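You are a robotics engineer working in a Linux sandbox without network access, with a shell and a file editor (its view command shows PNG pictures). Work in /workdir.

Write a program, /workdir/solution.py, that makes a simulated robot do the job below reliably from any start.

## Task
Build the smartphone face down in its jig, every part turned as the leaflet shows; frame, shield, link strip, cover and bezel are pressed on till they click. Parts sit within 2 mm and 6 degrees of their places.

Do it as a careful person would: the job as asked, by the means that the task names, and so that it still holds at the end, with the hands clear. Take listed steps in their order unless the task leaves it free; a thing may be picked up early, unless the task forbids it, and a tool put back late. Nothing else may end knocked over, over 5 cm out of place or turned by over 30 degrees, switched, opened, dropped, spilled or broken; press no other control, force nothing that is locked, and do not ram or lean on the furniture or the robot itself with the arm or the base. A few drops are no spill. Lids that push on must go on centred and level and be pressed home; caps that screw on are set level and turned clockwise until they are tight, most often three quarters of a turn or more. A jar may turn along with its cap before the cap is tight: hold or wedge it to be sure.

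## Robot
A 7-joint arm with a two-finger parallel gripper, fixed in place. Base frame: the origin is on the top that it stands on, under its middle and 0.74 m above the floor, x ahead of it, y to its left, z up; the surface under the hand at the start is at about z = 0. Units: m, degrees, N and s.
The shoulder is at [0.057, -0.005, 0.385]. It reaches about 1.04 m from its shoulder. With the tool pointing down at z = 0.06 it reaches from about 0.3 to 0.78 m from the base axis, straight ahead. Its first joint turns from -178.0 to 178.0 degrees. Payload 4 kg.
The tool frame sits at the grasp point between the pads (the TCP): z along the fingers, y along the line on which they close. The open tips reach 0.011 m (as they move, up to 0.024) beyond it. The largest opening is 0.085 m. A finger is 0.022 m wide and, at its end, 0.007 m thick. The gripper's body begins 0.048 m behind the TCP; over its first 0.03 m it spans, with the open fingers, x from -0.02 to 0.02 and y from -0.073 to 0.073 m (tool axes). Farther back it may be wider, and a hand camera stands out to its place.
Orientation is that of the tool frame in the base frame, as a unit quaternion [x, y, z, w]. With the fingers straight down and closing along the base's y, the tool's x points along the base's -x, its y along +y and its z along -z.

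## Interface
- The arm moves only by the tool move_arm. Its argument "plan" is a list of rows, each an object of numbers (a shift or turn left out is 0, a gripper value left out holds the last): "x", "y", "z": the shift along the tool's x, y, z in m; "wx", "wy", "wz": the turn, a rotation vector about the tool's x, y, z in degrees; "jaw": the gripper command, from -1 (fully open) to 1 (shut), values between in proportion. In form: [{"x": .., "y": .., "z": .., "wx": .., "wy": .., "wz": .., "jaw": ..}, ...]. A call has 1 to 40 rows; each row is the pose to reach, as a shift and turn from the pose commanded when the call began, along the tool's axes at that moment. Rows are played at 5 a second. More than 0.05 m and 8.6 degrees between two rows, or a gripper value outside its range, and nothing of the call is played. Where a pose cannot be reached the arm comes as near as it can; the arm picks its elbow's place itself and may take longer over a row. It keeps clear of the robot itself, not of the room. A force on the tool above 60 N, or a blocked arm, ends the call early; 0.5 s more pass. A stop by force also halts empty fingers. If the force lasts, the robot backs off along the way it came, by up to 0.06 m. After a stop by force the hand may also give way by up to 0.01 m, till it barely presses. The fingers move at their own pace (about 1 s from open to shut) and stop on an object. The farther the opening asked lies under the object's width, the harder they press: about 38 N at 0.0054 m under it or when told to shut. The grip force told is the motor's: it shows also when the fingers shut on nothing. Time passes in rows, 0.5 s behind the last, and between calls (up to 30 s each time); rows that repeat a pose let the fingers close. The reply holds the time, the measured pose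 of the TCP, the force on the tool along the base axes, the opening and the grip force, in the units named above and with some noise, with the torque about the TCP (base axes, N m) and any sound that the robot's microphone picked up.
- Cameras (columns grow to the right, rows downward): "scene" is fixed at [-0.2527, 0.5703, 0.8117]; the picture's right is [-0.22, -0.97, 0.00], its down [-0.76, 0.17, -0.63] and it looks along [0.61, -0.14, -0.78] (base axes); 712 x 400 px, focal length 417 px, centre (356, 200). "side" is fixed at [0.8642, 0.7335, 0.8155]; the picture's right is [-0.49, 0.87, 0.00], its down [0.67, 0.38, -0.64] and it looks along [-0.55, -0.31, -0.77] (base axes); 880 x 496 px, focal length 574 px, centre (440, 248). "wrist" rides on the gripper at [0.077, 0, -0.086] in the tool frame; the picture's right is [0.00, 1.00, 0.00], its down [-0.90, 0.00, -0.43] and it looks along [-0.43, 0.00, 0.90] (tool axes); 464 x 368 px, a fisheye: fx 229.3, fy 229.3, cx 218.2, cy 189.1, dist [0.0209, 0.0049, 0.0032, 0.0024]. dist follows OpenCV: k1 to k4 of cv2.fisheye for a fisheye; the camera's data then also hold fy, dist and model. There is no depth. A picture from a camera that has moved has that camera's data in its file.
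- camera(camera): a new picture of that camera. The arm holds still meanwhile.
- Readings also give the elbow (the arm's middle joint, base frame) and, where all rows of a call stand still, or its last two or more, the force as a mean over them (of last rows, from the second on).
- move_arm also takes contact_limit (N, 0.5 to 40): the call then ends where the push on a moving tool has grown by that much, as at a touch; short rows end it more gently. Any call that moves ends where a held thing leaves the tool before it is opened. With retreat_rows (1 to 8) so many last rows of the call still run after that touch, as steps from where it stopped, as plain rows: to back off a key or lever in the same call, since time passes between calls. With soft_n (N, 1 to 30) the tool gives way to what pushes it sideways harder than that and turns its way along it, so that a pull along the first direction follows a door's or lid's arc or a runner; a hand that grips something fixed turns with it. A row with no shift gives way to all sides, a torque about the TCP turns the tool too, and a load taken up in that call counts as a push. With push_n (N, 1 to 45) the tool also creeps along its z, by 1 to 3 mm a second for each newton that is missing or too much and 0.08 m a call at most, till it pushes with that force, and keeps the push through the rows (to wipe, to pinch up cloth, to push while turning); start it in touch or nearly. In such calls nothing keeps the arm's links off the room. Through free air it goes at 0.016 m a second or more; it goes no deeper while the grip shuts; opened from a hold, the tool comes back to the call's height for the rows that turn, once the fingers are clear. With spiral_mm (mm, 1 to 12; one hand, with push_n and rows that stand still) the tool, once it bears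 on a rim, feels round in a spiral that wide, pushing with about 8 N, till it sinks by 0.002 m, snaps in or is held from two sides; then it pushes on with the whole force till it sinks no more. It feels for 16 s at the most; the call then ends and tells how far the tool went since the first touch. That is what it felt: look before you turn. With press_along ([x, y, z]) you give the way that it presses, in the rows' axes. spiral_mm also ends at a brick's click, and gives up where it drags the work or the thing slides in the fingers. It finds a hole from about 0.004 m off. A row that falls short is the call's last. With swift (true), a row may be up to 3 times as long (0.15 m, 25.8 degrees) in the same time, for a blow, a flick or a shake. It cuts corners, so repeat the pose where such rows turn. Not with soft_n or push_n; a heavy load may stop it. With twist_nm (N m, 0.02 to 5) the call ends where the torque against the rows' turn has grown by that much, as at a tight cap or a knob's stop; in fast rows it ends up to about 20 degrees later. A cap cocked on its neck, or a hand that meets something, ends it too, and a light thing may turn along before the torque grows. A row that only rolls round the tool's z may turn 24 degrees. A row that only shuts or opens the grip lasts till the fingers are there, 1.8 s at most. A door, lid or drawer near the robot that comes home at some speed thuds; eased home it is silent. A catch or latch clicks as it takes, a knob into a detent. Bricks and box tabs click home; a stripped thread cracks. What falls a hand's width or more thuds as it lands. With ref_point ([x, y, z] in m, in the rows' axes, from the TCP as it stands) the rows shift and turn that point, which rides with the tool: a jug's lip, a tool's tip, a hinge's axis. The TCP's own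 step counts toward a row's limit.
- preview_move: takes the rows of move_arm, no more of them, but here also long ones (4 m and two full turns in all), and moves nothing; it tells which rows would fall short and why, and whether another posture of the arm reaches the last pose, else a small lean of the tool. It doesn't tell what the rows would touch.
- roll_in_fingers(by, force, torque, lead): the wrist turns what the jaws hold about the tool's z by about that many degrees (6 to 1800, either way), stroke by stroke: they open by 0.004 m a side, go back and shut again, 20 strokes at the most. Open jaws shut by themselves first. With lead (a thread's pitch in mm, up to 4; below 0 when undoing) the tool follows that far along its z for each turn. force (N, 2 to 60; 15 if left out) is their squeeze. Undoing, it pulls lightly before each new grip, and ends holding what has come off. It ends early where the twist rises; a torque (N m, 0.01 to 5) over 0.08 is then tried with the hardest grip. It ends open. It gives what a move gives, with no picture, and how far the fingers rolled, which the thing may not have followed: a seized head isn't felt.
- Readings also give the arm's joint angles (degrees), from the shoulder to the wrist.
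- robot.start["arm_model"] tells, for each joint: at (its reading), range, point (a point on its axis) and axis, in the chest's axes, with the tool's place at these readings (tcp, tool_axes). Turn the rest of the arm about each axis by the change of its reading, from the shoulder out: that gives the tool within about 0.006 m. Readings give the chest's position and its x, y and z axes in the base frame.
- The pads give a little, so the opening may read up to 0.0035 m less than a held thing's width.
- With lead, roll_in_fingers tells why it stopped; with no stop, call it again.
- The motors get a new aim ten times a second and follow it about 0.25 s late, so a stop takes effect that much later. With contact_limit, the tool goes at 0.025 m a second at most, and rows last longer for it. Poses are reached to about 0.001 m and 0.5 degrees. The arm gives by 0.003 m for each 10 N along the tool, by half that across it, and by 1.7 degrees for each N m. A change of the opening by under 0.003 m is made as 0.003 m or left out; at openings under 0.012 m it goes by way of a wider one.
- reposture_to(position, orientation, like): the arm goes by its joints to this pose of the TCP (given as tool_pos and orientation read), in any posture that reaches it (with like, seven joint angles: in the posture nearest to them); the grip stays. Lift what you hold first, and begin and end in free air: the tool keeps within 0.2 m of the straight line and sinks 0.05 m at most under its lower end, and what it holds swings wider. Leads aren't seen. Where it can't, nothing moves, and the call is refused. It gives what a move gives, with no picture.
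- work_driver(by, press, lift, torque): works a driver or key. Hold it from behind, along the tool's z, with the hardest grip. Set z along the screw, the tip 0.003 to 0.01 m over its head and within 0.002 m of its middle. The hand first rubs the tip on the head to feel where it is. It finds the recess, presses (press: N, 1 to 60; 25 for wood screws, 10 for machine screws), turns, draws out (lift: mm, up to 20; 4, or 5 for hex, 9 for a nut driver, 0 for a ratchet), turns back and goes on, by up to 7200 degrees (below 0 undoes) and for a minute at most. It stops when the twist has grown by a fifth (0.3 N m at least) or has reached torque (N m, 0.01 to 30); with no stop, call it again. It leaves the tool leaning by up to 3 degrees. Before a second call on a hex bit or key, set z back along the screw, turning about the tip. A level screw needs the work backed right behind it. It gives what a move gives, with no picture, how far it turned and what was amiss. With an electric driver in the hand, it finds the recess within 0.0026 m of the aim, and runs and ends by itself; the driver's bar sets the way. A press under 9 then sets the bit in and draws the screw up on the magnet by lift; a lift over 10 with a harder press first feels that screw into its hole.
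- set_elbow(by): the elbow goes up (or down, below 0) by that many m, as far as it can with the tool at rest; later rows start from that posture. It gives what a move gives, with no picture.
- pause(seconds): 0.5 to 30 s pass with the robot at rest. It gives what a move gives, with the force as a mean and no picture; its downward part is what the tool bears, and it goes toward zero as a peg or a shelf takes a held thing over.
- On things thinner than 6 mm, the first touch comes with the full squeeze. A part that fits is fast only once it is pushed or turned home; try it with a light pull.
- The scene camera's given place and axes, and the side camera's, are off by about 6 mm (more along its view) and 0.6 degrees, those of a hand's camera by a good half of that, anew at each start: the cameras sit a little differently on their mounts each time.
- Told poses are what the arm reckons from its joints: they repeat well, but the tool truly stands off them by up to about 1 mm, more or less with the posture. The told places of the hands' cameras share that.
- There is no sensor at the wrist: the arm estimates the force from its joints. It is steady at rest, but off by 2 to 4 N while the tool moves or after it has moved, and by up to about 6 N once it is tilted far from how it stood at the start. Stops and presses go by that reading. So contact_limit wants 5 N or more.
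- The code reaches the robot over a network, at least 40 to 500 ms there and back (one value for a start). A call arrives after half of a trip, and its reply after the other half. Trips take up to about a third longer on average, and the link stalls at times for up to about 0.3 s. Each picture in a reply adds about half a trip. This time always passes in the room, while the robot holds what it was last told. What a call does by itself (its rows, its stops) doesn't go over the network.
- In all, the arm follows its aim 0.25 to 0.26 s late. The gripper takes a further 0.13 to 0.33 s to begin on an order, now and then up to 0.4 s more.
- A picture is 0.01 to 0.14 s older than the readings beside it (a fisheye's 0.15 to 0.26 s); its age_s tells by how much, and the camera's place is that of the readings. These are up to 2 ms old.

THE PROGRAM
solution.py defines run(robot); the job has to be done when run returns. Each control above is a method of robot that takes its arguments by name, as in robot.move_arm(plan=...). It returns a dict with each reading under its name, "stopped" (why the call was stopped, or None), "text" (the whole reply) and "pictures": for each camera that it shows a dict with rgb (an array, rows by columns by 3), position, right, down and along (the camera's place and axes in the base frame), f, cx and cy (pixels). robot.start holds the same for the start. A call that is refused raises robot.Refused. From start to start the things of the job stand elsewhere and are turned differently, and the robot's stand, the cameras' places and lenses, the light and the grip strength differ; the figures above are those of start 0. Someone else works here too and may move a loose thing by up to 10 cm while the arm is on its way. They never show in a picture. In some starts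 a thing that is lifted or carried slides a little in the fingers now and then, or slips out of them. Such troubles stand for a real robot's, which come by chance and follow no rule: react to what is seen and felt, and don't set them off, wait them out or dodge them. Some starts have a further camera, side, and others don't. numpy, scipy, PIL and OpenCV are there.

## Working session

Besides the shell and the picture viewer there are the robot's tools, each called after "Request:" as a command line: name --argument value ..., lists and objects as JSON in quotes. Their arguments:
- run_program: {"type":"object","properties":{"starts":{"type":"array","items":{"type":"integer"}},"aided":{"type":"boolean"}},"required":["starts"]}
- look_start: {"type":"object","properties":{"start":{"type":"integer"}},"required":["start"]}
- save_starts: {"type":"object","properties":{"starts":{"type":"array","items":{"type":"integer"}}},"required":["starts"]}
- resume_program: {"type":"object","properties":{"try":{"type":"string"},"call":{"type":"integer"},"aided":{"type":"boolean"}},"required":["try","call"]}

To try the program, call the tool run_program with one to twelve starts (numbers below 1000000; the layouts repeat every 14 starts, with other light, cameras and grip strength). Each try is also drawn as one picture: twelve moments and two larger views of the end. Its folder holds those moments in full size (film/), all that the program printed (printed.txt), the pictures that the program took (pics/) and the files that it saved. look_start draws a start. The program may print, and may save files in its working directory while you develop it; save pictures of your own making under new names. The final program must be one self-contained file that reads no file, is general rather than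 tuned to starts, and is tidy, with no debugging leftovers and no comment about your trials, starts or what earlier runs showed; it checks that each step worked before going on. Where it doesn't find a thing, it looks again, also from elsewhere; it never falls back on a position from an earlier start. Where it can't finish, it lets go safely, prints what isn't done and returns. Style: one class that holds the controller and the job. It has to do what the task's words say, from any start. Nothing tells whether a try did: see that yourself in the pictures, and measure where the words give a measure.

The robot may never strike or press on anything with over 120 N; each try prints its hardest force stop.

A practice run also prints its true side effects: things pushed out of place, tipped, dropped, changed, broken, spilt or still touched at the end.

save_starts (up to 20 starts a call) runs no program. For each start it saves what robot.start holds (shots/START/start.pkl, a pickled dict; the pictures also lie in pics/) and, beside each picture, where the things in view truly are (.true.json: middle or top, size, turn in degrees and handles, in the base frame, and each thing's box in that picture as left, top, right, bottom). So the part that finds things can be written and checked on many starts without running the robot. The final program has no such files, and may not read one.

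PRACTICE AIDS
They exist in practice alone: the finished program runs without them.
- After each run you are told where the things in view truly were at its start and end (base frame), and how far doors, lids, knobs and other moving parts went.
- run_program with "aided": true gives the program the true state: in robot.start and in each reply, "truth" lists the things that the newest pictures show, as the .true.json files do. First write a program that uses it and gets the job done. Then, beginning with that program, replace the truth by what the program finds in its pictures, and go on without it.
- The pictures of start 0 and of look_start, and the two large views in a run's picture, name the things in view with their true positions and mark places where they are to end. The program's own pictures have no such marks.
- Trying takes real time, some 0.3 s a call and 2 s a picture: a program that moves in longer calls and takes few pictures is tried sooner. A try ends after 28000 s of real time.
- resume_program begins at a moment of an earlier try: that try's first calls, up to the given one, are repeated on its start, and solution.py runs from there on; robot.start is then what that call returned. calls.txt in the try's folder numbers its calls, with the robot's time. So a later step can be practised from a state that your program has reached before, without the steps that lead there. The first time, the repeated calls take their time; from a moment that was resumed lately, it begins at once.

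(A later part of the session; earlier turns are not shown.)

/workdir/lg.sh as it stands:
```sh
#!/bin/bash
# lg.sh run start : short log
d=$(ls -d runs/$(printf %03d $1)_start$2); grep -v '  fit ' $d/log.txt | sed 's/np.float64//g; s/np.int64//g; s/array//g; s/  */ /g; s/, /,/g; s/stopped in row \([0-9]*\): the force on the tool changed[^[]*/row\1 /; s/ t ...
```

Request:
run_program --starts '[2,4,5,0,12]' --aided true

```text
start 2: the program ran to its end; ended at 708 s after 403 calls; force stops 1, the hardest at 60 N; side effects: none; picture: runs/034_start2/film.png
truly, at the start (base frame, m): display panel middle [0.704, -0.203, 0.013], turned 104.0 degrees; black loudspeaker middle [0.408, 0.052, 0.014], turned 140.0 degrees; blue charging board middle [0.366, 0.086, 0.013], turned 140.0 degrees; vibration motor middle [0.408, 0.131, 0.014], turned 140.0 degrees; green main board middle [0.364, 0.007, 0.014], turned 140.0 degrees; white earpiece middle [0.523, 0.037, 0.014], turned 140.0 degrees; gold camera middle [0.484, 0.069, 0.014], turned 140.0 degrees; silver camera middle [0.447, 0.1, 0.015], turned 140.0 degrees; flat phone battery middle [0.438, 0.217, 0.002], turned -156.0 degrees; phone frame middle [0.823, -0.282, 0.015], turned 149.0 degrees; copper shield middle [0.427, -0.025, 0.012], turned -165.0 degrees; orange link strip middle [0.334, 0.148, 0.012], turned 140.0 degrees; teal phone cover middle [0.856, -0.34, 0.009], turned 149.0 degrees; camera bezel middle [0.47, 0.018, 0.013], turned 140.0 degrees; blue parts tray middle [0.4, 0.058, 0.007], turned 140.0 degrees; phone jig middle [0.562, -0.131, 0.013], turned 135.0 degrees
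truly, at the end (base frame, m): display panel middle [0.562, -0.131, 0.022], turned 135.0 degrees; black loudspeaker middle [0.408, 0.052, 0.014], turned 140.0 degrees; blue charging board middle [0.366, 0.086, 0.013], turned 140.0 degrees; vibration motor middle [0.408, 0.131, 0.014], turned 140.0 degrees; green main board middle [0.364, 0.007, 0.014], turned 140.0 degrees; white earpiece middle [0.523, 0.037, 0.014], turned 140.0 degrees; gold camera middle [0.484, 0.069, 0.014], turned 140.0 degrees; silver camera middle [0.447, 0.1, 0.015], turned 140.0 degrees; flat phone battery middle [0.438, 0.217, 0.002], turned -156.0 degrees; phone frame middle [0.562, -0.131, 0.026], turned 135.0 degrees; copper shield middle [0.427, -0.025, 0.012], turned -165.0 degrees; orange link strip middle [0.334, 0.148, 0.012], turned 140.0 degrees; teal phone cover middle [0.562, -0.131, 0.031], turned 135.0 degrees; camera bezel middle [0.47, 0.018, 0.013], turned 140.0 degrees; phone jig middle [0.562, -0.131, 0.013], turned 135.0 degrees; blue parts tray middle [0.766, -0.279, 0.006], turned 148.0 degrees
the display slipped out of the fingers; trying again
the display slipped out of the fingers; trying again

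start 4: the program ran to its end; ended at 496 s after 298 calls; force stops 0; side effects: none; picture: runs/034_start4/film.png
truly, at the start (base frame, m): display panel middle [0.765, -0.184, 0.009], turned -54.0 degrees; black loudspeaker middle [0.414, 0.046, 0.014], turned 135.0 degrees; blue charging board middle [0.375, 0.084, 0.013], turned 135.0 degrees; vibration motor middle [0.422, 0.125, 0.014], turned 135.0 degrees; green main board middle [0.366, 0.006, 0.014], turned 135.0 degrees; white earpiece middle [0.527, 0.021, 0.014], turned 135.0 degrees; gold camera middle [0.491, 0.056, 0.014], turned 135.0 degrees; silver camera middle [0.457, 0.09, 0.015], turned 135.0 degrees; flat phone battery middle [0.579, 0.072, 0.008], turned -175.0 degrees; phone frame middle [0.726, -0.366, 0.013], turned 101.0 degrees; copper shield middle [0.315, 0.057, 0.012], turned 135.0 degrees; orange link strip middle [0.35, 0.149, 0.012], turned 135.0 degrees; teal phone cover middle [0.809, -0.419, 0.009], turned 134.0 degrees; camera bezel middle [0.473, 0.006, 0.013], turned 135.0 degrees; phone jig middle [0.562, -0.131, 0.013], turned 135.0 degrees; smartphone leaflet middle [0.332, -0.275, 0.133], turned 143.0 degrees
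truly, at the end (base frame, m): display panel middle [0.562, -0.131, 0.022], turned 135.0 degrees; black loudspeaker middle [0.414, 0.046, 0.014], turned 135.0 degrees; blue charging board middle [0.375, 0.084, 0.013], turned 135.0 degrees; vibration motor middle [0.422, 0.125, 0.014], turned 135.0 degrees; green main board middle [0.366, 0.006, 0.014], turned 135.0 degrees; white earpiece middle [0.527, 0.021, 0.014], turned 135.0 degrees; gold camera middle [0.491, 0.056, 0.014], turned 135.0 degrees; silver camera middle [0.457, 0.09, 0.015], turned 135.0 degrees; flat phone battery middle [0.579, 0.072, 0.008], turned -175.0 degrees; phone frame middle [0.562, -0.131, 0.026], turned 135.0 degrees; copper shield middle [0.315, 0.057, 0.012], turned 135.0 degrees; orange link strip middle [0.35, 0.149, 0.012], turned 135.0 degrees; teal phone cover middle [0.562, -0.131, 0.031], turned 135.0 degrees; camera bezel middle [0.473, 0.006, 0.013], turned 135.0 degrees; phone jig middle [0.562, -0.131, 0.013], turned 135.0 degrees; blue parts tray middle [0.746, -0.353, 0.006], turned 134.0 degrees

start 5: the program ran to its end; ended at 790 s after 484 calls; force stops 0; side effects: none; picture: runs/034_start5/film.png
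truly, at the start (base frame, m): display panel middle [0.869, -0.302, 0.015], turned -179.0 degrees; black loudspeaker middle [0.412, 0.051, 0.014], turned 137.0 degrees; blue charging board middle [0.372, 0.088, 0.013], turned 137.0 degrees; vibration motor middle [0.417, 0.131, 0.014], turned 137.0 degrees; green main board middle [0.366, 0.009, 0.014], turned 137.0 degrees; white earpiece middle [0.526, 0.03, 0.014], turned 137.0 degrees; gold camera middle [0.489, 0.064, 0.014], turned 137.0 degrees; silver camera middle [0.454, 0.097, 0.015], turned 137.0 degrees; flat phone battery middle [0.395, 0.232, 0.01], turned -79.0 degrees; phone frame middle [0.728, -0.204, 0.013], turned -57.0 degrees; copper shield middle [0.312, 0.059, 0.012], turned 137.0 degrees; orange link strip middle [0.344, 0.152, 0.012], turned 137.0 degrees; teal phone cover middle [0.853, -0.3, 0.009], turned 156.0 degrees; camera bezel middle [0.473, 0.014, 0.013], turned 137.0 degrees; blue parts tray middle [0.405, 0.058, 0.007], turned 137.0 degrees; phone jig middle [0.562, -0.131, 0.013], turned 135.0 degrees
truly, at the end (base frame, m): display panel middle [0.563, -0.131, 0.022], turned 135.0 degrees; black loudspeaker middle [0.412, 0.051, 0.014], turned 137.0 degrees; blue charging board middle [0.372, 0.088, 0.013], turned 137.0 degrees; vibration motor middle [0.417, 0.131, 0.014], turned 137.0 degrees; green main board middle [0.366, 0.009, 0.014], turned 137.0 degrees; white earpiece middle [0.526, 0.03, 0.014], turned 137.0 degrees; gold camera middle [0.489, 0.064, 0.014], turned 137.0 degrees; silver camera middle [0.454, 0.097, 0.015], turned 137.0 degrees; flat phone battery middle [0.395, 0.232, 0.01], turned -79.0 degrees; phone frame middle [0.563, -0.131, 0.026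], turned 135.0 degrees; copper shield middle [0.312, 0.059, 0.012], turned 137.0 degrees; orange link strip middle [0.344, 0.152, 0.012], turned 137.0 degrees; teal phone cover middle [0.563, -0.131, 0.031], turned 135.0 degrees; camera bezel middle [0.473, 0.014, 0.013], turned 137.0 degrees; phone jig middle [0.562, -0.131, 0.013], turned 135.0 degrees; blue parts tray middle [0.405, 0.058, 0.007], turned 137.0 degrees
the display slipped out of the fingers; trying again
looking for the display

start 0: the program ran to its end; ended at 867 s after 1102 calls; force stops 0; side effects: none; picture: runs/034_start0/film.png
truly, at the start (base frame, m): display panel middle [0.196, 0.511, 0.007], turned -97.0 degrees; black loudspeaker middle [0.11, 0.375, 0.014], turned 180.0 degrees; blue charging board middle [0.056, 0.375, 0.013], turned 180.0 degrees; vibration motor middle [0.06, 0.437, 0.014], turned 180.0 degrees; green main board middle [0.105, 0.313, 0.014], turned 180.0 degrees; white earpiece middle [0.208, 0.437, 0.014], turned 180.0 degrees; gold camera middle [0.158, 0.437, 0.014], turned 180.0 degrees; silver camera middle [0.11, 0.437, 0.015], turned 180.0 degrees; flat phone battery middle [0.395, 0.505, 0.002], turned -87.0 degrees; phone frame middle [0.586, 0.417, 0.014], turned 108.0 degrees; copper shield middle [0.032, 0.313, 0.012], turned 180.0 degrees; orange link strip middle [-0.008, 0.403, 0.012], turned 180.0 degrees; teal phone cover middle [0.668, 0.354, 0.009], turned -176.0 degrees; camera bezel middle [0.18, 0.389, 0.013], turned 180.0 degrees; smartphone leaflet middle [0.384, 0.065, 0.133], turned -166.0 degrees; blue parts tray middle [0.576, 0.348, 0.006], turned -176.0 degrees
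truly, at the end (base frame, m): display panel middle [0.34, 0.355, 0.022], turned -180.0 degrees; black loudspeaker middle [0.109, 0.376, 0.014], turned -180.0 degrees; blue charging board middle [0.055, 0.376, 0.013], turned -180.0 degrees; vibration motor middle [0.321, 0.407, 0.028], turned 180.0 degrees; green main board middle [0.105, 0.314, 0.014], turned -180.0 degrees; white earpiece middle [0.207, 0.439, 0.014], turned -180.0 degrees; gold camera middle [0.157, 0.439, 0.014], turned -180.0 degrees; silver camera middle [0.321, 0.303, 0.029], turned 90.0 degrees; flat phone battery middle [0.395, 0.505, 0.002], turned -87.0 degrees; phone frame middle [0.34, 0.355, 0.026], turned 180.0 degrees; copper shield middle [0.484, 0.353, 0.012], turned 4.0 degrees; orange link strip middle [-0.009, 0.404, 0.012], turned -180.0 degrees; teal phone cover middle [0.668, 0.354, 0.009], turned -176.0 degrees; camera bezel middle [0.059, 0.421, 0.015], turned -91.0 degrees; phone jig middle [0.34, 0.355, 0.013], turned 180.0 degrees; smartphone leaflet middle [0.384, 0.065, 0.133], turned -166.0 degrees
solution.py:1703: UserWarning: Gimbal lock detected. Setting third angle to zero since it is not possible to uniquely determine all angles.
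  views=b.locate(name); tr(b,KEY[name])
solution.py:1731: UserWarning: Gimbal lock detected. Setting third angle to zero since it is not possible to uniquely determine all angles.
  b.open_to(.085); views=b.locate(name); tr(b,KEY[name])

start 12: the program ran to its end; ended at 1909 s after 1672 calls; force stops 0; side effects: none; picture: runs/034_start12/film.png
truly, at the start (base frame, m): display panel middle [0.629, 0.308, 0.013], turned 178.0 degrees; black loudspeaker middle [0.251, 0.324, 0.014], turned 178.0 degrees; blue charging board middle [0.197, 0.326, 0.013], turned 178.0 degrees; vibration motor middle [0.203, 0.388, 0.014], turned 178.0 degrees; green main board middle [0.244, 0.262, 0.014], turned 178.0 degrees; white earpiece middle [0.351, 0.383, 0.014], turned 178.0 degrees; gold camera middle [0.301, 0.384, 0.014], turned 178.0 degrees; silver camera middle [0.253, 0.386, 0.015], turned 178.0 degrees; flat phone battery middle [0.579, 0.466, 0.002], turned -73.0 degrees; phone frame middle [0.727, 0.363, 0.013], turned 129.0 degrees; copper shield middle [0.171, 0.264, 0.012], turned 178.0 degrees; orange link strip middle [0.134, 0.356, 0.012], turned 178.0 degrees; teal phone cover middle [0.814, 0.299, 0.009], turned 177.0 degrees; camera bezel middle [0.322, 0.336, 0.013], turned 178.0 degrees; blue parts tray middle [0.241, 0.324, 0.007], turned 178.0 degrees; phone jig middle [0.49, 0.305, 0.013], turned 180.0 degrees
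truly, at the end (base frame, m): display panel middle [0.49, 0.305, 0.022], turned -180.0 degrees; black loudspeaker middle [0.718, 0.306, 0.014], turned -2.0 degrees; blue charging board middle [0.63, 0.308, 0.021], turned 178.0 degrees; vibration motor middle [0.203, 0.387, 0.014], turned 178.0 degrees; green main board middle [0.244, 0.262, 0.014], turned 178.0 degrees; white earpiece middle [0.334, 0.274, 0.014], turned -92.0 degrees; gold camera middle [0.486, 0.252, 0.029], turned 180.0 degrees; silver camera middle [0.252, 0.386, 0.015], turned 178.0 degrees; flat phone battery middle [0.579, 0.466, 0.002], turned -73.0 degrees; phone frame middle [0.49, 0.305, 0.026], turned 180.0 degrees; copper shield middle [0.171, 0.264, 0.012], turned 178.0 degrees; orange link strip middle [0.133, 0.356, 0.012], turned 178.0 degrees; teal phone cover middle [0.814, 0.3, 0.009], turned 177.0 degrees; camera bezel middle [0.321, 0.336, 0.013], turned 178.0 degrees; phone jig middle [0.49, 0.305, 0.013], turned -180.0 degrees; blue parts tray middle [0.722, 0.305, 0.006], turned 177.0 degrees
solution.py:1703: UserWarning: Gimbal lock detected. Setting third angle to zero since it is not possible to uniquely determine all angles.
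  views=b.locate(name); tr(b,KEY[name])
looking for the charging board
```

```bash
cd /workdir; for s in 2 5; do echo "#### $s"; W=200 ./lg.sh 34 $s | grep -v -E 'last look|at grip|above|  grip|\] down'; done
```

```text
#### 2
[31] ! move_arm row21 ["stopped in row 21: the force on the tool changed by as much as was asked; the commanded pose now lies on the row's line,as far along as the tool got"]
[51] ===== display cpu 23
[59] RATING display 0.73 [704.83,-201.99,10.59] [104.2,-0.0,-0.0] 
[59] carry display 3.4 hardness 0 shove None
[59] PLAN display [704.88,-201.98,10.87] [104.2,-0.0,-0.0] hold [0.0,0.0,18.83] [90.0,0.0,0.0] cost 3.3799 width 0.0600 bite 0.0007
[66] closed [0.16,0.51,-1.01] [-0.0,-0.0,-0.0] 0.06 5.3 [1.26 0.27 2.13]
[67] SLIP move_arm stopped in row 3: the held thing left the tool; the commanded pose is now the measured one [704.8,-202.3,37.7] [-165.6,-0.1,-0.2] 0.058 0.1
[67] TROUBLE the display slipped out of the fingers
[75] RATING display 0.74 [704.74,-201.95,10.67] [104.4,-0.0,-0.0] 
[75] carry display 3.3 hardness 0 shove None
[75] PLAN display [704.7,-201.96,10.88] [104.3,-0.0,-0.0] hold [0.0,0.0,18.81] [-90.0,0.0,0.0] cost 3.3080 width 0.0600 bite 0.0007
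[83] closed [-0.62,-0.41,-0.71] [-0.3,0.1,0.2] 0.06 6.1 [1.14 1.06 1.63]
[84] SLIP move_arm stopped in row 3: the held thing left the tool; the commanded pose is now the measured one [704.1,-201.6,36.9] [14.7,0.0,-0.1] 0.058 0.0
[84] TROUBLE the display slipped out of the fingers
[92] RATING display 0.75 [704.09,-201.93,10.36] [104.6,0.0,-0.0] 
[92] carry display 4.6 hardness 0 shove None
[92] PLAN display [703.98,-201.94,10.88] [104.6,0.0,-0.0] hold [-0.0,-2.53,20.55] [-90.0,-10.0,0.0] cost 4.5852 width 0.0600 bite 0.0006
[100] closed [-0.09,-0.13,-0.16] [0.0,-0.3,0.2] 0.06 6.3 [ 2.2 -0.15 2.16]
[105] grip [0.09,-0.24,-0.99] [-0.2,0.0,0.1] 0.73 1
[108] grip [-0.0,-0.21,-0.14] [-0.1,0.0,-0.1] 0.8 1
[114] ! move_arm row13 ["stopped in row 13: the force on the tool changed by as much as was asked; the commanded pose now lies on the row's line,as far along as the tool got"]
[124] RATING display 0.68 [562.59,-129.72,19.9] [135.1,0.0,-0.0] 
[124] MISFIT display [0.3,0.13,0.32] [0.2,0.7,0.2] rise 0.89
[124] ===== frame cpu 27
[132] RATING frame 0.8 [824.0,-280.54,10.29] [148.8,2.4,-0.3] 
[132] carry frame None hardness 62.4 shove 7.5
[133] SLIDE frame [-52.4 19.2 0. ] 0 [823.19,-279.82,40.82] [133.8,30.0,0.0]
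[137] ! move_arm row12 ["stopped in row 12: the force on the tool changed by as much as was asked; the commanded pose now lies on the row's line,as far along as the tool got"]
[138] slid [0.3,-0.26,0.06] [0.3,0.1,-0.2] [ 0.6 -2.2 -0.4]
[153] RATING frame 0.84 [794.94,-271.75,10.09] [138.6,0.0,-0.0] 
[153] carry frame 8.3 hardness 5.3 shove None
[153] PLAN frame [794.9,-271.86,10.85] [138.6,0.0,0.0] hold [1.04,23.93,17.81] [91.7,30.0,3.5] cost 8.2627 width 0.0600 bite 0.0029
[161] closed [0.25,0.36,-0.46] [0.2,0.0,0.1] 0.06 11.4 [-0.83 -0.33 0.93]
[166] grip [0.0,-0.28,-0.59] [-0.0,-0.4,1.0] 0.79 1
[169] ! move_arm row8 ["stopped in row 8: the force on the tool changed by as much as was asked; the commanded pose now lies on the row's line,as far along as the tool got"]
[169] set down frame [698.24,-243.54,11.83] [148.3,0.2,0.1] 40.8
[179] RATING frame 0.78 [698.43,-243.78,9.86] [148.4,-0.0,-0.1] 
[179] carry frame 1.8 hardness 0 shove None
[179] PLAN frame [698.51,-243.67,10.89] [148.4,-0.0,-0.1] hold [0.0,0.0,17.82] [90.0,0.0,0.0] cost 1.8443 width 0.0600 bite 0.0012
[186] closed [0.06,0.19,-0.1] [0.0,-0.2,-0.1] 0.06 8.6 [1.97 0.11 0.17]
[191] grip [0.08,0.35,-0.37] [0.0,-0.0,0.7] 0.72 1
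[194] grip [-0.07,0.1,-0.04] [0.0,-0.0,-0.0] 0.74 1
[209] RATING frame 0.71 [562.78,-129.52,23.39] [135.0,0.0,-0.0] 
[209] MISFIT frame [-0.63,0.1,-0.42] [-0.0,-0.1,-0.2] rise -0.11
[213] ! move_arm stopped in row 33: the force on the tool passed its limit at 60 N (the readings are from after the stop); the commanded pose is now the measured one ['heard: snap','stopped in row 33:
[213] pressed frame [-0.29,0.78,2.06] [0.1,-0.0,-0.1] [0.9 0.7 2.3]
[222] RATING frame 0.73 [563.01,-130.31,22.28] [135.0,-0.0,-0.0] 
[222] MISFIT frame [-0.98,0.47,-1.11] [-0.1,-0.3,-0.3] rise -0.68
[222] ===== cover cpu 35
[230] RATING cover 0.9 [853.41,-336.17,2.89] [151.6,0.0,0.0] 
[230] carry cover None hardness 83.8 shove 66.8
[230] PUSH cover [853.36,-335.93,3.85] [151.7,-0.0,-0.0] -> [838.84,-325.48,3.86] [136.8,-0.0,-0.0] [869.65,-389.46,38.57] [62.1,-1.3,-40.0]
[247] RATING cover 0.88 [826.03,-322.08,3.02] [150.2,-0.0,0.0] 
[247] carry cover None hardness 74.0 shove 75.2
[248] SLIDE cover [8.9 6.7 0. ] 0 [825.33,-321.4,38.39] [135.2,30.0,0.0]
[253] slid [1.25,0.26,-1.13] [0.1,0.1,-0.2] [ 1.1 -2.8 2.4]
[262] RATING cover 0.83 [831.39,-318.43,3.07] [150.1,-0.0,0.0] 
[262] carry cover None hardness 74.8 shove 73.2
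[263] SLIDE cover [-1.5 11.1 0. ] 0 [830.71,-317.94,38.39] [150.1,30.0,0.0]
[267] ! move_arm row16 ["stopped in row 16: the force on the tool changed by as much as was asked; the commanded pose now lies on the row's line,as far along as the tool got"]
[268] slid [0.56,0.4,-1.06] [0.2,0.1,-0.4] [ 0. -1.2 2.1]
[277] RATING cover 0.8 [830.1,-312.5,2.58] [150.0,2.0,0.3] 
[277] carry cover None hardness 70.1 shove 62.9
[277] PUSH cover [830.1,-312.5,2.58] [150.0,2.0,0.3] -> [844.32,-323.36,3.23] [135.2,2.1,-0.2] [835.01,-246.38,36.76] [61.0,-4.7,-23.6]
[293] RATING cover 0.84 [843.17,-324.37,2.97] [135.9,-0.0,-0.0] 
[293] carry cover None hardness 65.9 shove 15.9
[293] PUSH cover [843.09,-324.44,3.85] [135.9,-0.0,0.0] -> [854.22,-338.46,3.85] [121.0,-0.0,0.0] [858.64,-262.82,39.21] [49.4,-13.2,-29.4]
[309] RATING cover 0.9 [852.76,-339.5,3.23] [121.8,-0.0,0.0] 
[309] carry cover None hardness 51.6 shove 3.8
[309] PUSH cover [852.76,-339.5,3.23] [121.8,-0.0,0.0] -> [845.38,-323.19,3.23] [106.9,0.0,0.0] [836.21,-402.33,38.7] [35.8,-15.9,-28.1]
[325] RATING cover 0.91 [837.68,-316.89,2.85] [119.4,0.0,0.0] 
[325] carry cover 7.5 hardness 5.2 shove None
[325] PLAN cover [837.68,-316.89,2.85] [119.4,0.0,0.0] hold [0.0,18.18,25.8] [90.0,50.0,-0.0] cost 7.4566 width 0.0600 bite 0.0022
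[335] closed [0.85,0.1,-0.15] [-0.1,-0.2,0.1] 0.06 10.1 [ 1.88 -0.37 0.15]
[344] grip [0.27,-0.27,-0.2] [0.7,-0.1,4.8] 0.72 1
[347] set down cover [736.02,-266.28,12.61] [59.2,-0.1,0.1] 36.4
[359] RATING cover 0.79 [736.38,-265.77,9.69] [58.5,-0.0,-0.0] 
[359] carry cover 0.7 hardness 0 shove None
[359] PLAN cover [736.45,-265.96,10.86] [58.3,-0.0,-0.0] hold [0.0,25.2,22.52] [90.0,0.0,0.0] cost 0.7086 width 0.0600 bite 0.0030
[366] closed [0.47,-0.05,-0.34] [0.0,0.1,-0.1] 0.06 11.0 [ 1.67 0.95 -0.14]
[371] grip [-0.19,-0.49,-0.49] [-0.3,0.1,0.7] 0.82 1
[374] grip [0.1,0.13,-0.34] [0.0,0.0,0.2] 0.83 1
[390] RATING cover 0.8 [562.99,-130.81,25.57] [134.9,-0.0,0.0] 
[390] MISFIT cover [-0.1,0.06,1.74] [-0.1,0.1,0.2] rise 1.94
[394] ! move_arm row33 ['heard: snap',"stopped in row 33: the force on the tool changed by as much as was asked; the commanded pose now lies on the row's line,as far along as the tool got"]
[394] pressed cover [0.66,-0.06,0.01] [0.0,0.3,0.0] [2. 1.4 1.9]
[403] RATING cover 0.86 [562.93,-130.36,24.73] [134.9,0.0,0.0] 
[403] MISFIT cover [0.14,-0.03,0.18] [-0.2,0.7,0.7] rise 1.33
#### 5
[31] ! move_arm row20 ["stopped in row 20: the force on the tool changed by as much as was asked; the commanded pose now lies on the row's line,as far along as the tool got"]
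[51] ===== display cpu 23
[59] RATING display 0.79 [868.26,-302.8,13.15] [-179.3,-0.0,-0.0] 
[59] carry display None hardness 70.5 shove 63.1
[59] PUSH display [868.36,-302.69,12.72] [-179.3,-0.0,-0.0] -> [862.58,-303.01,12.72] [-174.5,-0.0,-0.0] [907.59,-257.21,46.49] [86.8,11.1,-38.7]
[75] RATING display 0.79 [857.94,-304.42,13.14] [-175.5,-0.0,-0.0] 
[75] carry display None hardness 62.3 shove 4.8
[75] PUSH display [857.56,-304.8,14.93] [-175.5,-0.0,0.0] -> [840.05,-308.49,14.94] [-160.7,-0.0,0.0] [897.74,-256.84,46.89] [91.5,11.2,-30.2]
[91] RATING display 0.78 [843.37,-311.14,13.34] [-159.7,-0.0,-0.0] 
[91] carry display 4.4 hardness 0 shove None
[91] PLAN display [843.03,-311.43,15.2] [-159.6,-0.1,-0.0] hold [-0.0,-27.39,19.33] [-90.0,40.0,0.0] cost 4.4064 width 0.0600 bite 0.0034
[100] closed [0.44,0.42,-0.38] [-0.2,0.0,0.1] 0.06 13.2 [-1.13 0.49 0.68]
[104] SLIP reposture_to the held thing left the tool; the commanded pose is now the measured one [588.9,-115.1,70.6] [46.9,39.4,0.0] 0.054 0.0
[104] TROUBLE the display slipped out of the fingers
[111] RATING display 0.33 [580.5,-141.27,24.39] [-40.0,0.0,0.0] 
[126] RATING display 0.69 [584.27,-136.92,23.3] [140.4,-0.3,-3.6] 
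[126] carry display 0.0 hardness 0 shove None
[126] PLAN display [584.27,-136.92,23.3] [140.4,-0.3,-3.6] hold [0.0,0.0,16.52] [-90.0,0.0,0.0] cost 0.0257 width 0.0600 bite 0.0030
[133] closed [0.05,0.06,-0.11] [-0.0,-0.1,0.1] 0.06 16.7 [-0.56 1.2 0.58]
[138] grip [0.13,-0.2,-0.06] [-0.1,0.0,0.0] 0.8 1
[141] grip [-0.11,-0.03,0.02] [0.0,0.1,-0.1] 0.82 1
[157] RATING display 0.71 [561.31,-131.24,20.01] [135.4,-0.0,-0.0] 
[157] MISFIT display [-0.05,0.15,-0.0] [0.3,0.1,0.0] rise 0.06
[157] ===== frame cpu 30
[165] RATING frame 0.72 [727.46,-204.29,10.43] [-56.7,0.0,-0.0] 
[165] carry frame 3.1 hardness 0 shove None
[165] PLAN frame [727.51,-204.3,11.07] [-56.7,0.0,-0.0] hold [0.0,15.13,19.48] [90.0,-10.0,0.0] cost 3.1151 width 0.0600 bite 0.0012
[173] closed [-0.37,-0.47,-0.42] [-0.1,-0.1,0.0] 0.06 10.7 [-0.78 0.71 2.67]
[178] grip [-0.03,2.51,-0.55] [-0.2,-0.1,0.5] 0.81 1
[181] grip [-0.07,-0.11,-0.14] [0.1,0.0,0.0] 0.82 1
[197] RATING frame 0.77 [561.6,-131.31,23.54] [135.2,-0.0,-0.0] 
[197] MISFIT frame [-0.39,-0.37,0.82] [-0.3,0.0,-0.7] rise 1.64
[201] ! move_arm row39 ['heard: snap',"stopped in row 39: the force on the tool changed by as much as was asked; the commanded pose now lies on the row's line,as far along as the tool got"]
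[201] pressed frame [0.17,-0.09,3.39] [0.1,-0.1,0.0] [-1. -0.5 4. ]
[210] RATING frame 0.76 [561.73,-131.43,22.86] [135.1,-0.0,-0.0] 
[210] MISFIT frame [-0.55,-0.3,-0.71] [-0.4,-0.4,-0.2] rise -0.35
[210] ===== cover cpu 34
[218] RATING cover 0.95 [837.34,-305.66,2.85] [160.0,-0.0,-0.0] 
[218] carry cover None hardness 77.0 shove 69.9
[218] PUSH cover [837.43,-305.07,4.06] [160.0,-0.0,-0.0] -> [824.94,-299.04,4.06] [148.5,-0.0,-0.0] [857.54,-377.08,38.37] [69.3,2.5,-31.9]
[234] RATING cover 0.9 [817.02,-297.06,3.03] [158.8,-0.0,-0.0] 
[234] carry cover None hardness 70.4 shove 68.7
[234] PUSH cover [816.8,-296.96,4.06] [159.0,-0.0,0.0] -> [834.19,-301.16,4.05] [173.8,-0.0,0.0] [767.87,-343.81,37.02] [68.7,1.7,-23.9]
[250] RATING cover 0.92 [834.41,-299.18,2.89] [172.0,-0.0,-0.0] 
[250] carry cover None hardness 69.4 shove 61.4
[250] PUSH cover [834.0,-299.07,4.06] [172.2,-0.0,0.0] -> [847.86,-299.57,4.05] [-176.3,-0.0,0.0] [797.7,-353.26,37.7] [80.8,6.9,-23.0]
[266] RATING cover 0.93 [848.14,-297.99,2.86] [-177.5,-0.0,0.0] 
[266] carry cover None hardness 62.2 shove 60.3
[267] SLIDE cover [-8.6 -7.1 0. ] 0 [846.96,-297.47,38.59] [152.6,30.0,0.0]
[271] ! move_arm row20 ["stopped in row 20: the force on the tool changed by as much as was asked; the commanded pose now lies on the row's line,as far along as the tool got"]
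[272] slid [0.53,-0.34,-1.54] [0.1,-0.3,-0.1] [1. 2.8 3.1]
[281] RATING cover 0.83 [842.05,-302.27,3.04] [-177.3,0.0,0.0] 
[281] carry cover None hardness 60.3 shove 59.8
[282] SLIDE cover [-1.7 11. 0. ] 0 [841.24,-301.67,38.6] [152.8,30.0,0.0]
[287] slid [1.64,-0.04,-1.13] [-0.0,0.1,-0.1] [-0.2 -1.9 4.2]
[296] RATING cover 0.86 [841.11,-295.34,2.82] [-177.3,0.0,0.0] 
[296] carry cover None hardness 60.0 shove 56.0
[296] PUSH cover [841.18,-295.15,4.06] [-177.2,0.0,0.0] -> [846.94,-294.63,4.06] [-172.4,0.0,0.0] [816.05,-353.1,37.85] [90.7,10.8,-21.6]
[312] RATING cover 0.94 [846.68,-293.67,2.67] [-173.6,-0.0,-0.0] 
[312] carry cover None hardness 56.7 shove 58.9
[313] SLIDE cover [8.6 7.1 0. ] 0 [845.54,-293.24,38.59] [156.5,30.0,0.0]
[317] ! move_arm row20 ["stopped in row 20: the force on the tool changed by as much as was asked; the commanded pose now lies on the row's line,as far along as the tool got"]
[318] slid [0.38,0.14,-1.51] [-0.1,0.1,0.0] [-2.7 -1. 3.9]
[327] RATING cover 0.88 [852.18,-289.87,3.29] [-173.8,0.0,0.0] 
[327] carry cover None hardness 58.8 shove 58.3
[328] SLIDE cover [-1.9 11. 0. ] 0 [851.36,-289.41,38.59] [156.2,30.0,0.0]
[332] ! move_arm row19 ["stopped in row 19: the force on the tool changed by as much as was asked; the commanded pose now lies on the row's line,as far along as the tool got"]
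[333] slid [0.85,0.72,-1.35] [-0.0,-0.0,0.1] [ 0.6 -1.3 3.2]
[342] RATING cover 0.86 [849.94,-281.93,3.12] [-173.8,0.0,0.0] 
[342] carry cover None hardness 57.9 shove 62.6
[343] SLIDE cover [ 2. -11. 0.] 0 [849.09,-281.44,38.59] [156.2,30.0,0.0]
[347] ! move_arm row21 ["stopped in row 21: the force on the tool changed by as much as was asked; the commanded pose now lies on the row's line,as far along as the tool got"]
[348] slid [0.85,-1.36,-1.36] [-0.1,0.1,0.2] [-1. 2.1 4. ]
[357] RATING cover 0.81 [852.44,-289.04,3.2] [-173.8,-0.0,0.0] 
[357] carry cover None hardness 58.8 shove 60.9
[358] SLIDE cover [-8.6 -7.2 0. ] 0 [851.6,-288.55,38.59] [156.2,30.0,0.0]
[362] ! move_arm row19 ["stopped in row 19: the force on the tool changed by as much as was asked; the commanded pose now lies on the row's line,as far along as the tool got"]
[363] slid [1.01,-1.06,-1.03] [-0.4,0.0,0.3] [0.9 1.3 2.5]
[372] RATING cover 0.89 [846.98,-292.59,2.75] [-173.7,-0.0,0.0] 
[372] carry cover None hardness 57.1 shove 65.4
[372] PUSH cover [847.01,-292.44,4.05] [-173.7,0.0,-0.0] -> [852.78,-292.04,4.05] [-178.5,0.0,-0.0] [810.33,-250.78,43.37] [93.0,12.7,-29.6]
[388] RATING cover 0.95 [852.75,-293.09,2.92] [-176.6,-0.0,-0.0] 
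[388] carry cover None hardness 62.3 shove 63.0
[388] PUSH cover [852.41,-292.99,4.05] [-176.5,-0.0,0.0] -> [846.65,-293.59,4.05] [-171.7,-0.0,0.0] [893.29,-246.15,39.3] [90.7,10.4,-30.4]
[404] RATING cover 0.94 [843.08,-294.13,3.2] [-175.0,0.0,0.0] 
[404] carry cover None hardness 57.5 shove 3.9
[404] PUSH cover [842.81,-294.07,4.06] [-175.0,-0.0,0.0] -> [825.33,-297.92,4.06] [-160.1,-0.0,0.0] [882.53,-245.69,39.35] [92.0,11.3,-30.1]
[420] RATING cover 0.92 [819.31,-298.97,3.23] [-170.2,0.0,-0.0] 
[420] carry cover 8.2 hardness 8.2 shove None
[420] PLAN cover [819.31,-298.97,3.23] [-170.2,0.0,-0.0] hold [1.0,-5.58,25.51] [-93.6,49.9,-4.7] cost 8.2494 width 0.0600 bite 0.0009
[430] closed [0.02,-0.11,-0.07] [-0.3,-0.0,0.3] 0.06 11.7 [-0.64 0.01 0.05]
[436] grip [0.21,1.64,-0.07] [-0.4,-0.3,-0.0] 0.81 1
[439] grip [0.5,0.38,-0.11] [-0.0,-0.4,-0.4] 0.88 1
[456] RATING cover 0.88 [562.62,-130.68,25.96] [135.2,0.0,0.0] 
[456] MISFIT cover [0.25,-1.26,1.12] [0.2,1.6,0.2] rise 2.19
[456] MEND cover 0
[457] SLIDE cover [-1.4 -2.1 -0. ] 0 [562.5,-130.55,58.06] [30.2,0.0,0.0]
[460] ! move_arm row14 ["stopped in row 14: the force on the tool changed by as much as was asked; the commanded pose now lies on the row's line,as far along as the tool got"]
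[461] slid [-1.8,0.28,-1.3] [-0.4,-0.1,-0.1] [-1.1 2.3 4. ]
[471] RATING cover 0.87 [561.72,-131.79,25.89] [135.0,0.0,-0.0] 
[471] MISFIT cover [0.08,0.02,1.06] [0.0,1.9,0.2] rise 2.27
[475] ! move_arm row35 ['heard: snap',"stopped in row 35: the force on the tool changed by as much as was asked; the commanded pose now lies on the row's line,as far along as the tool got"]
[475] pressed cover [0.32,-0.35,0.1] [0.4,-0.0,0.0] [-3.1 0.1 1.8]
[484] RATING cover 0.82 [562.16,-131.33,24.67] [135.0,0.0,-0.0] 
[484] MISFIT cover [-0.01,-0.81,-0.14] [-0.1,0.4,0.2] rise 0.26
```

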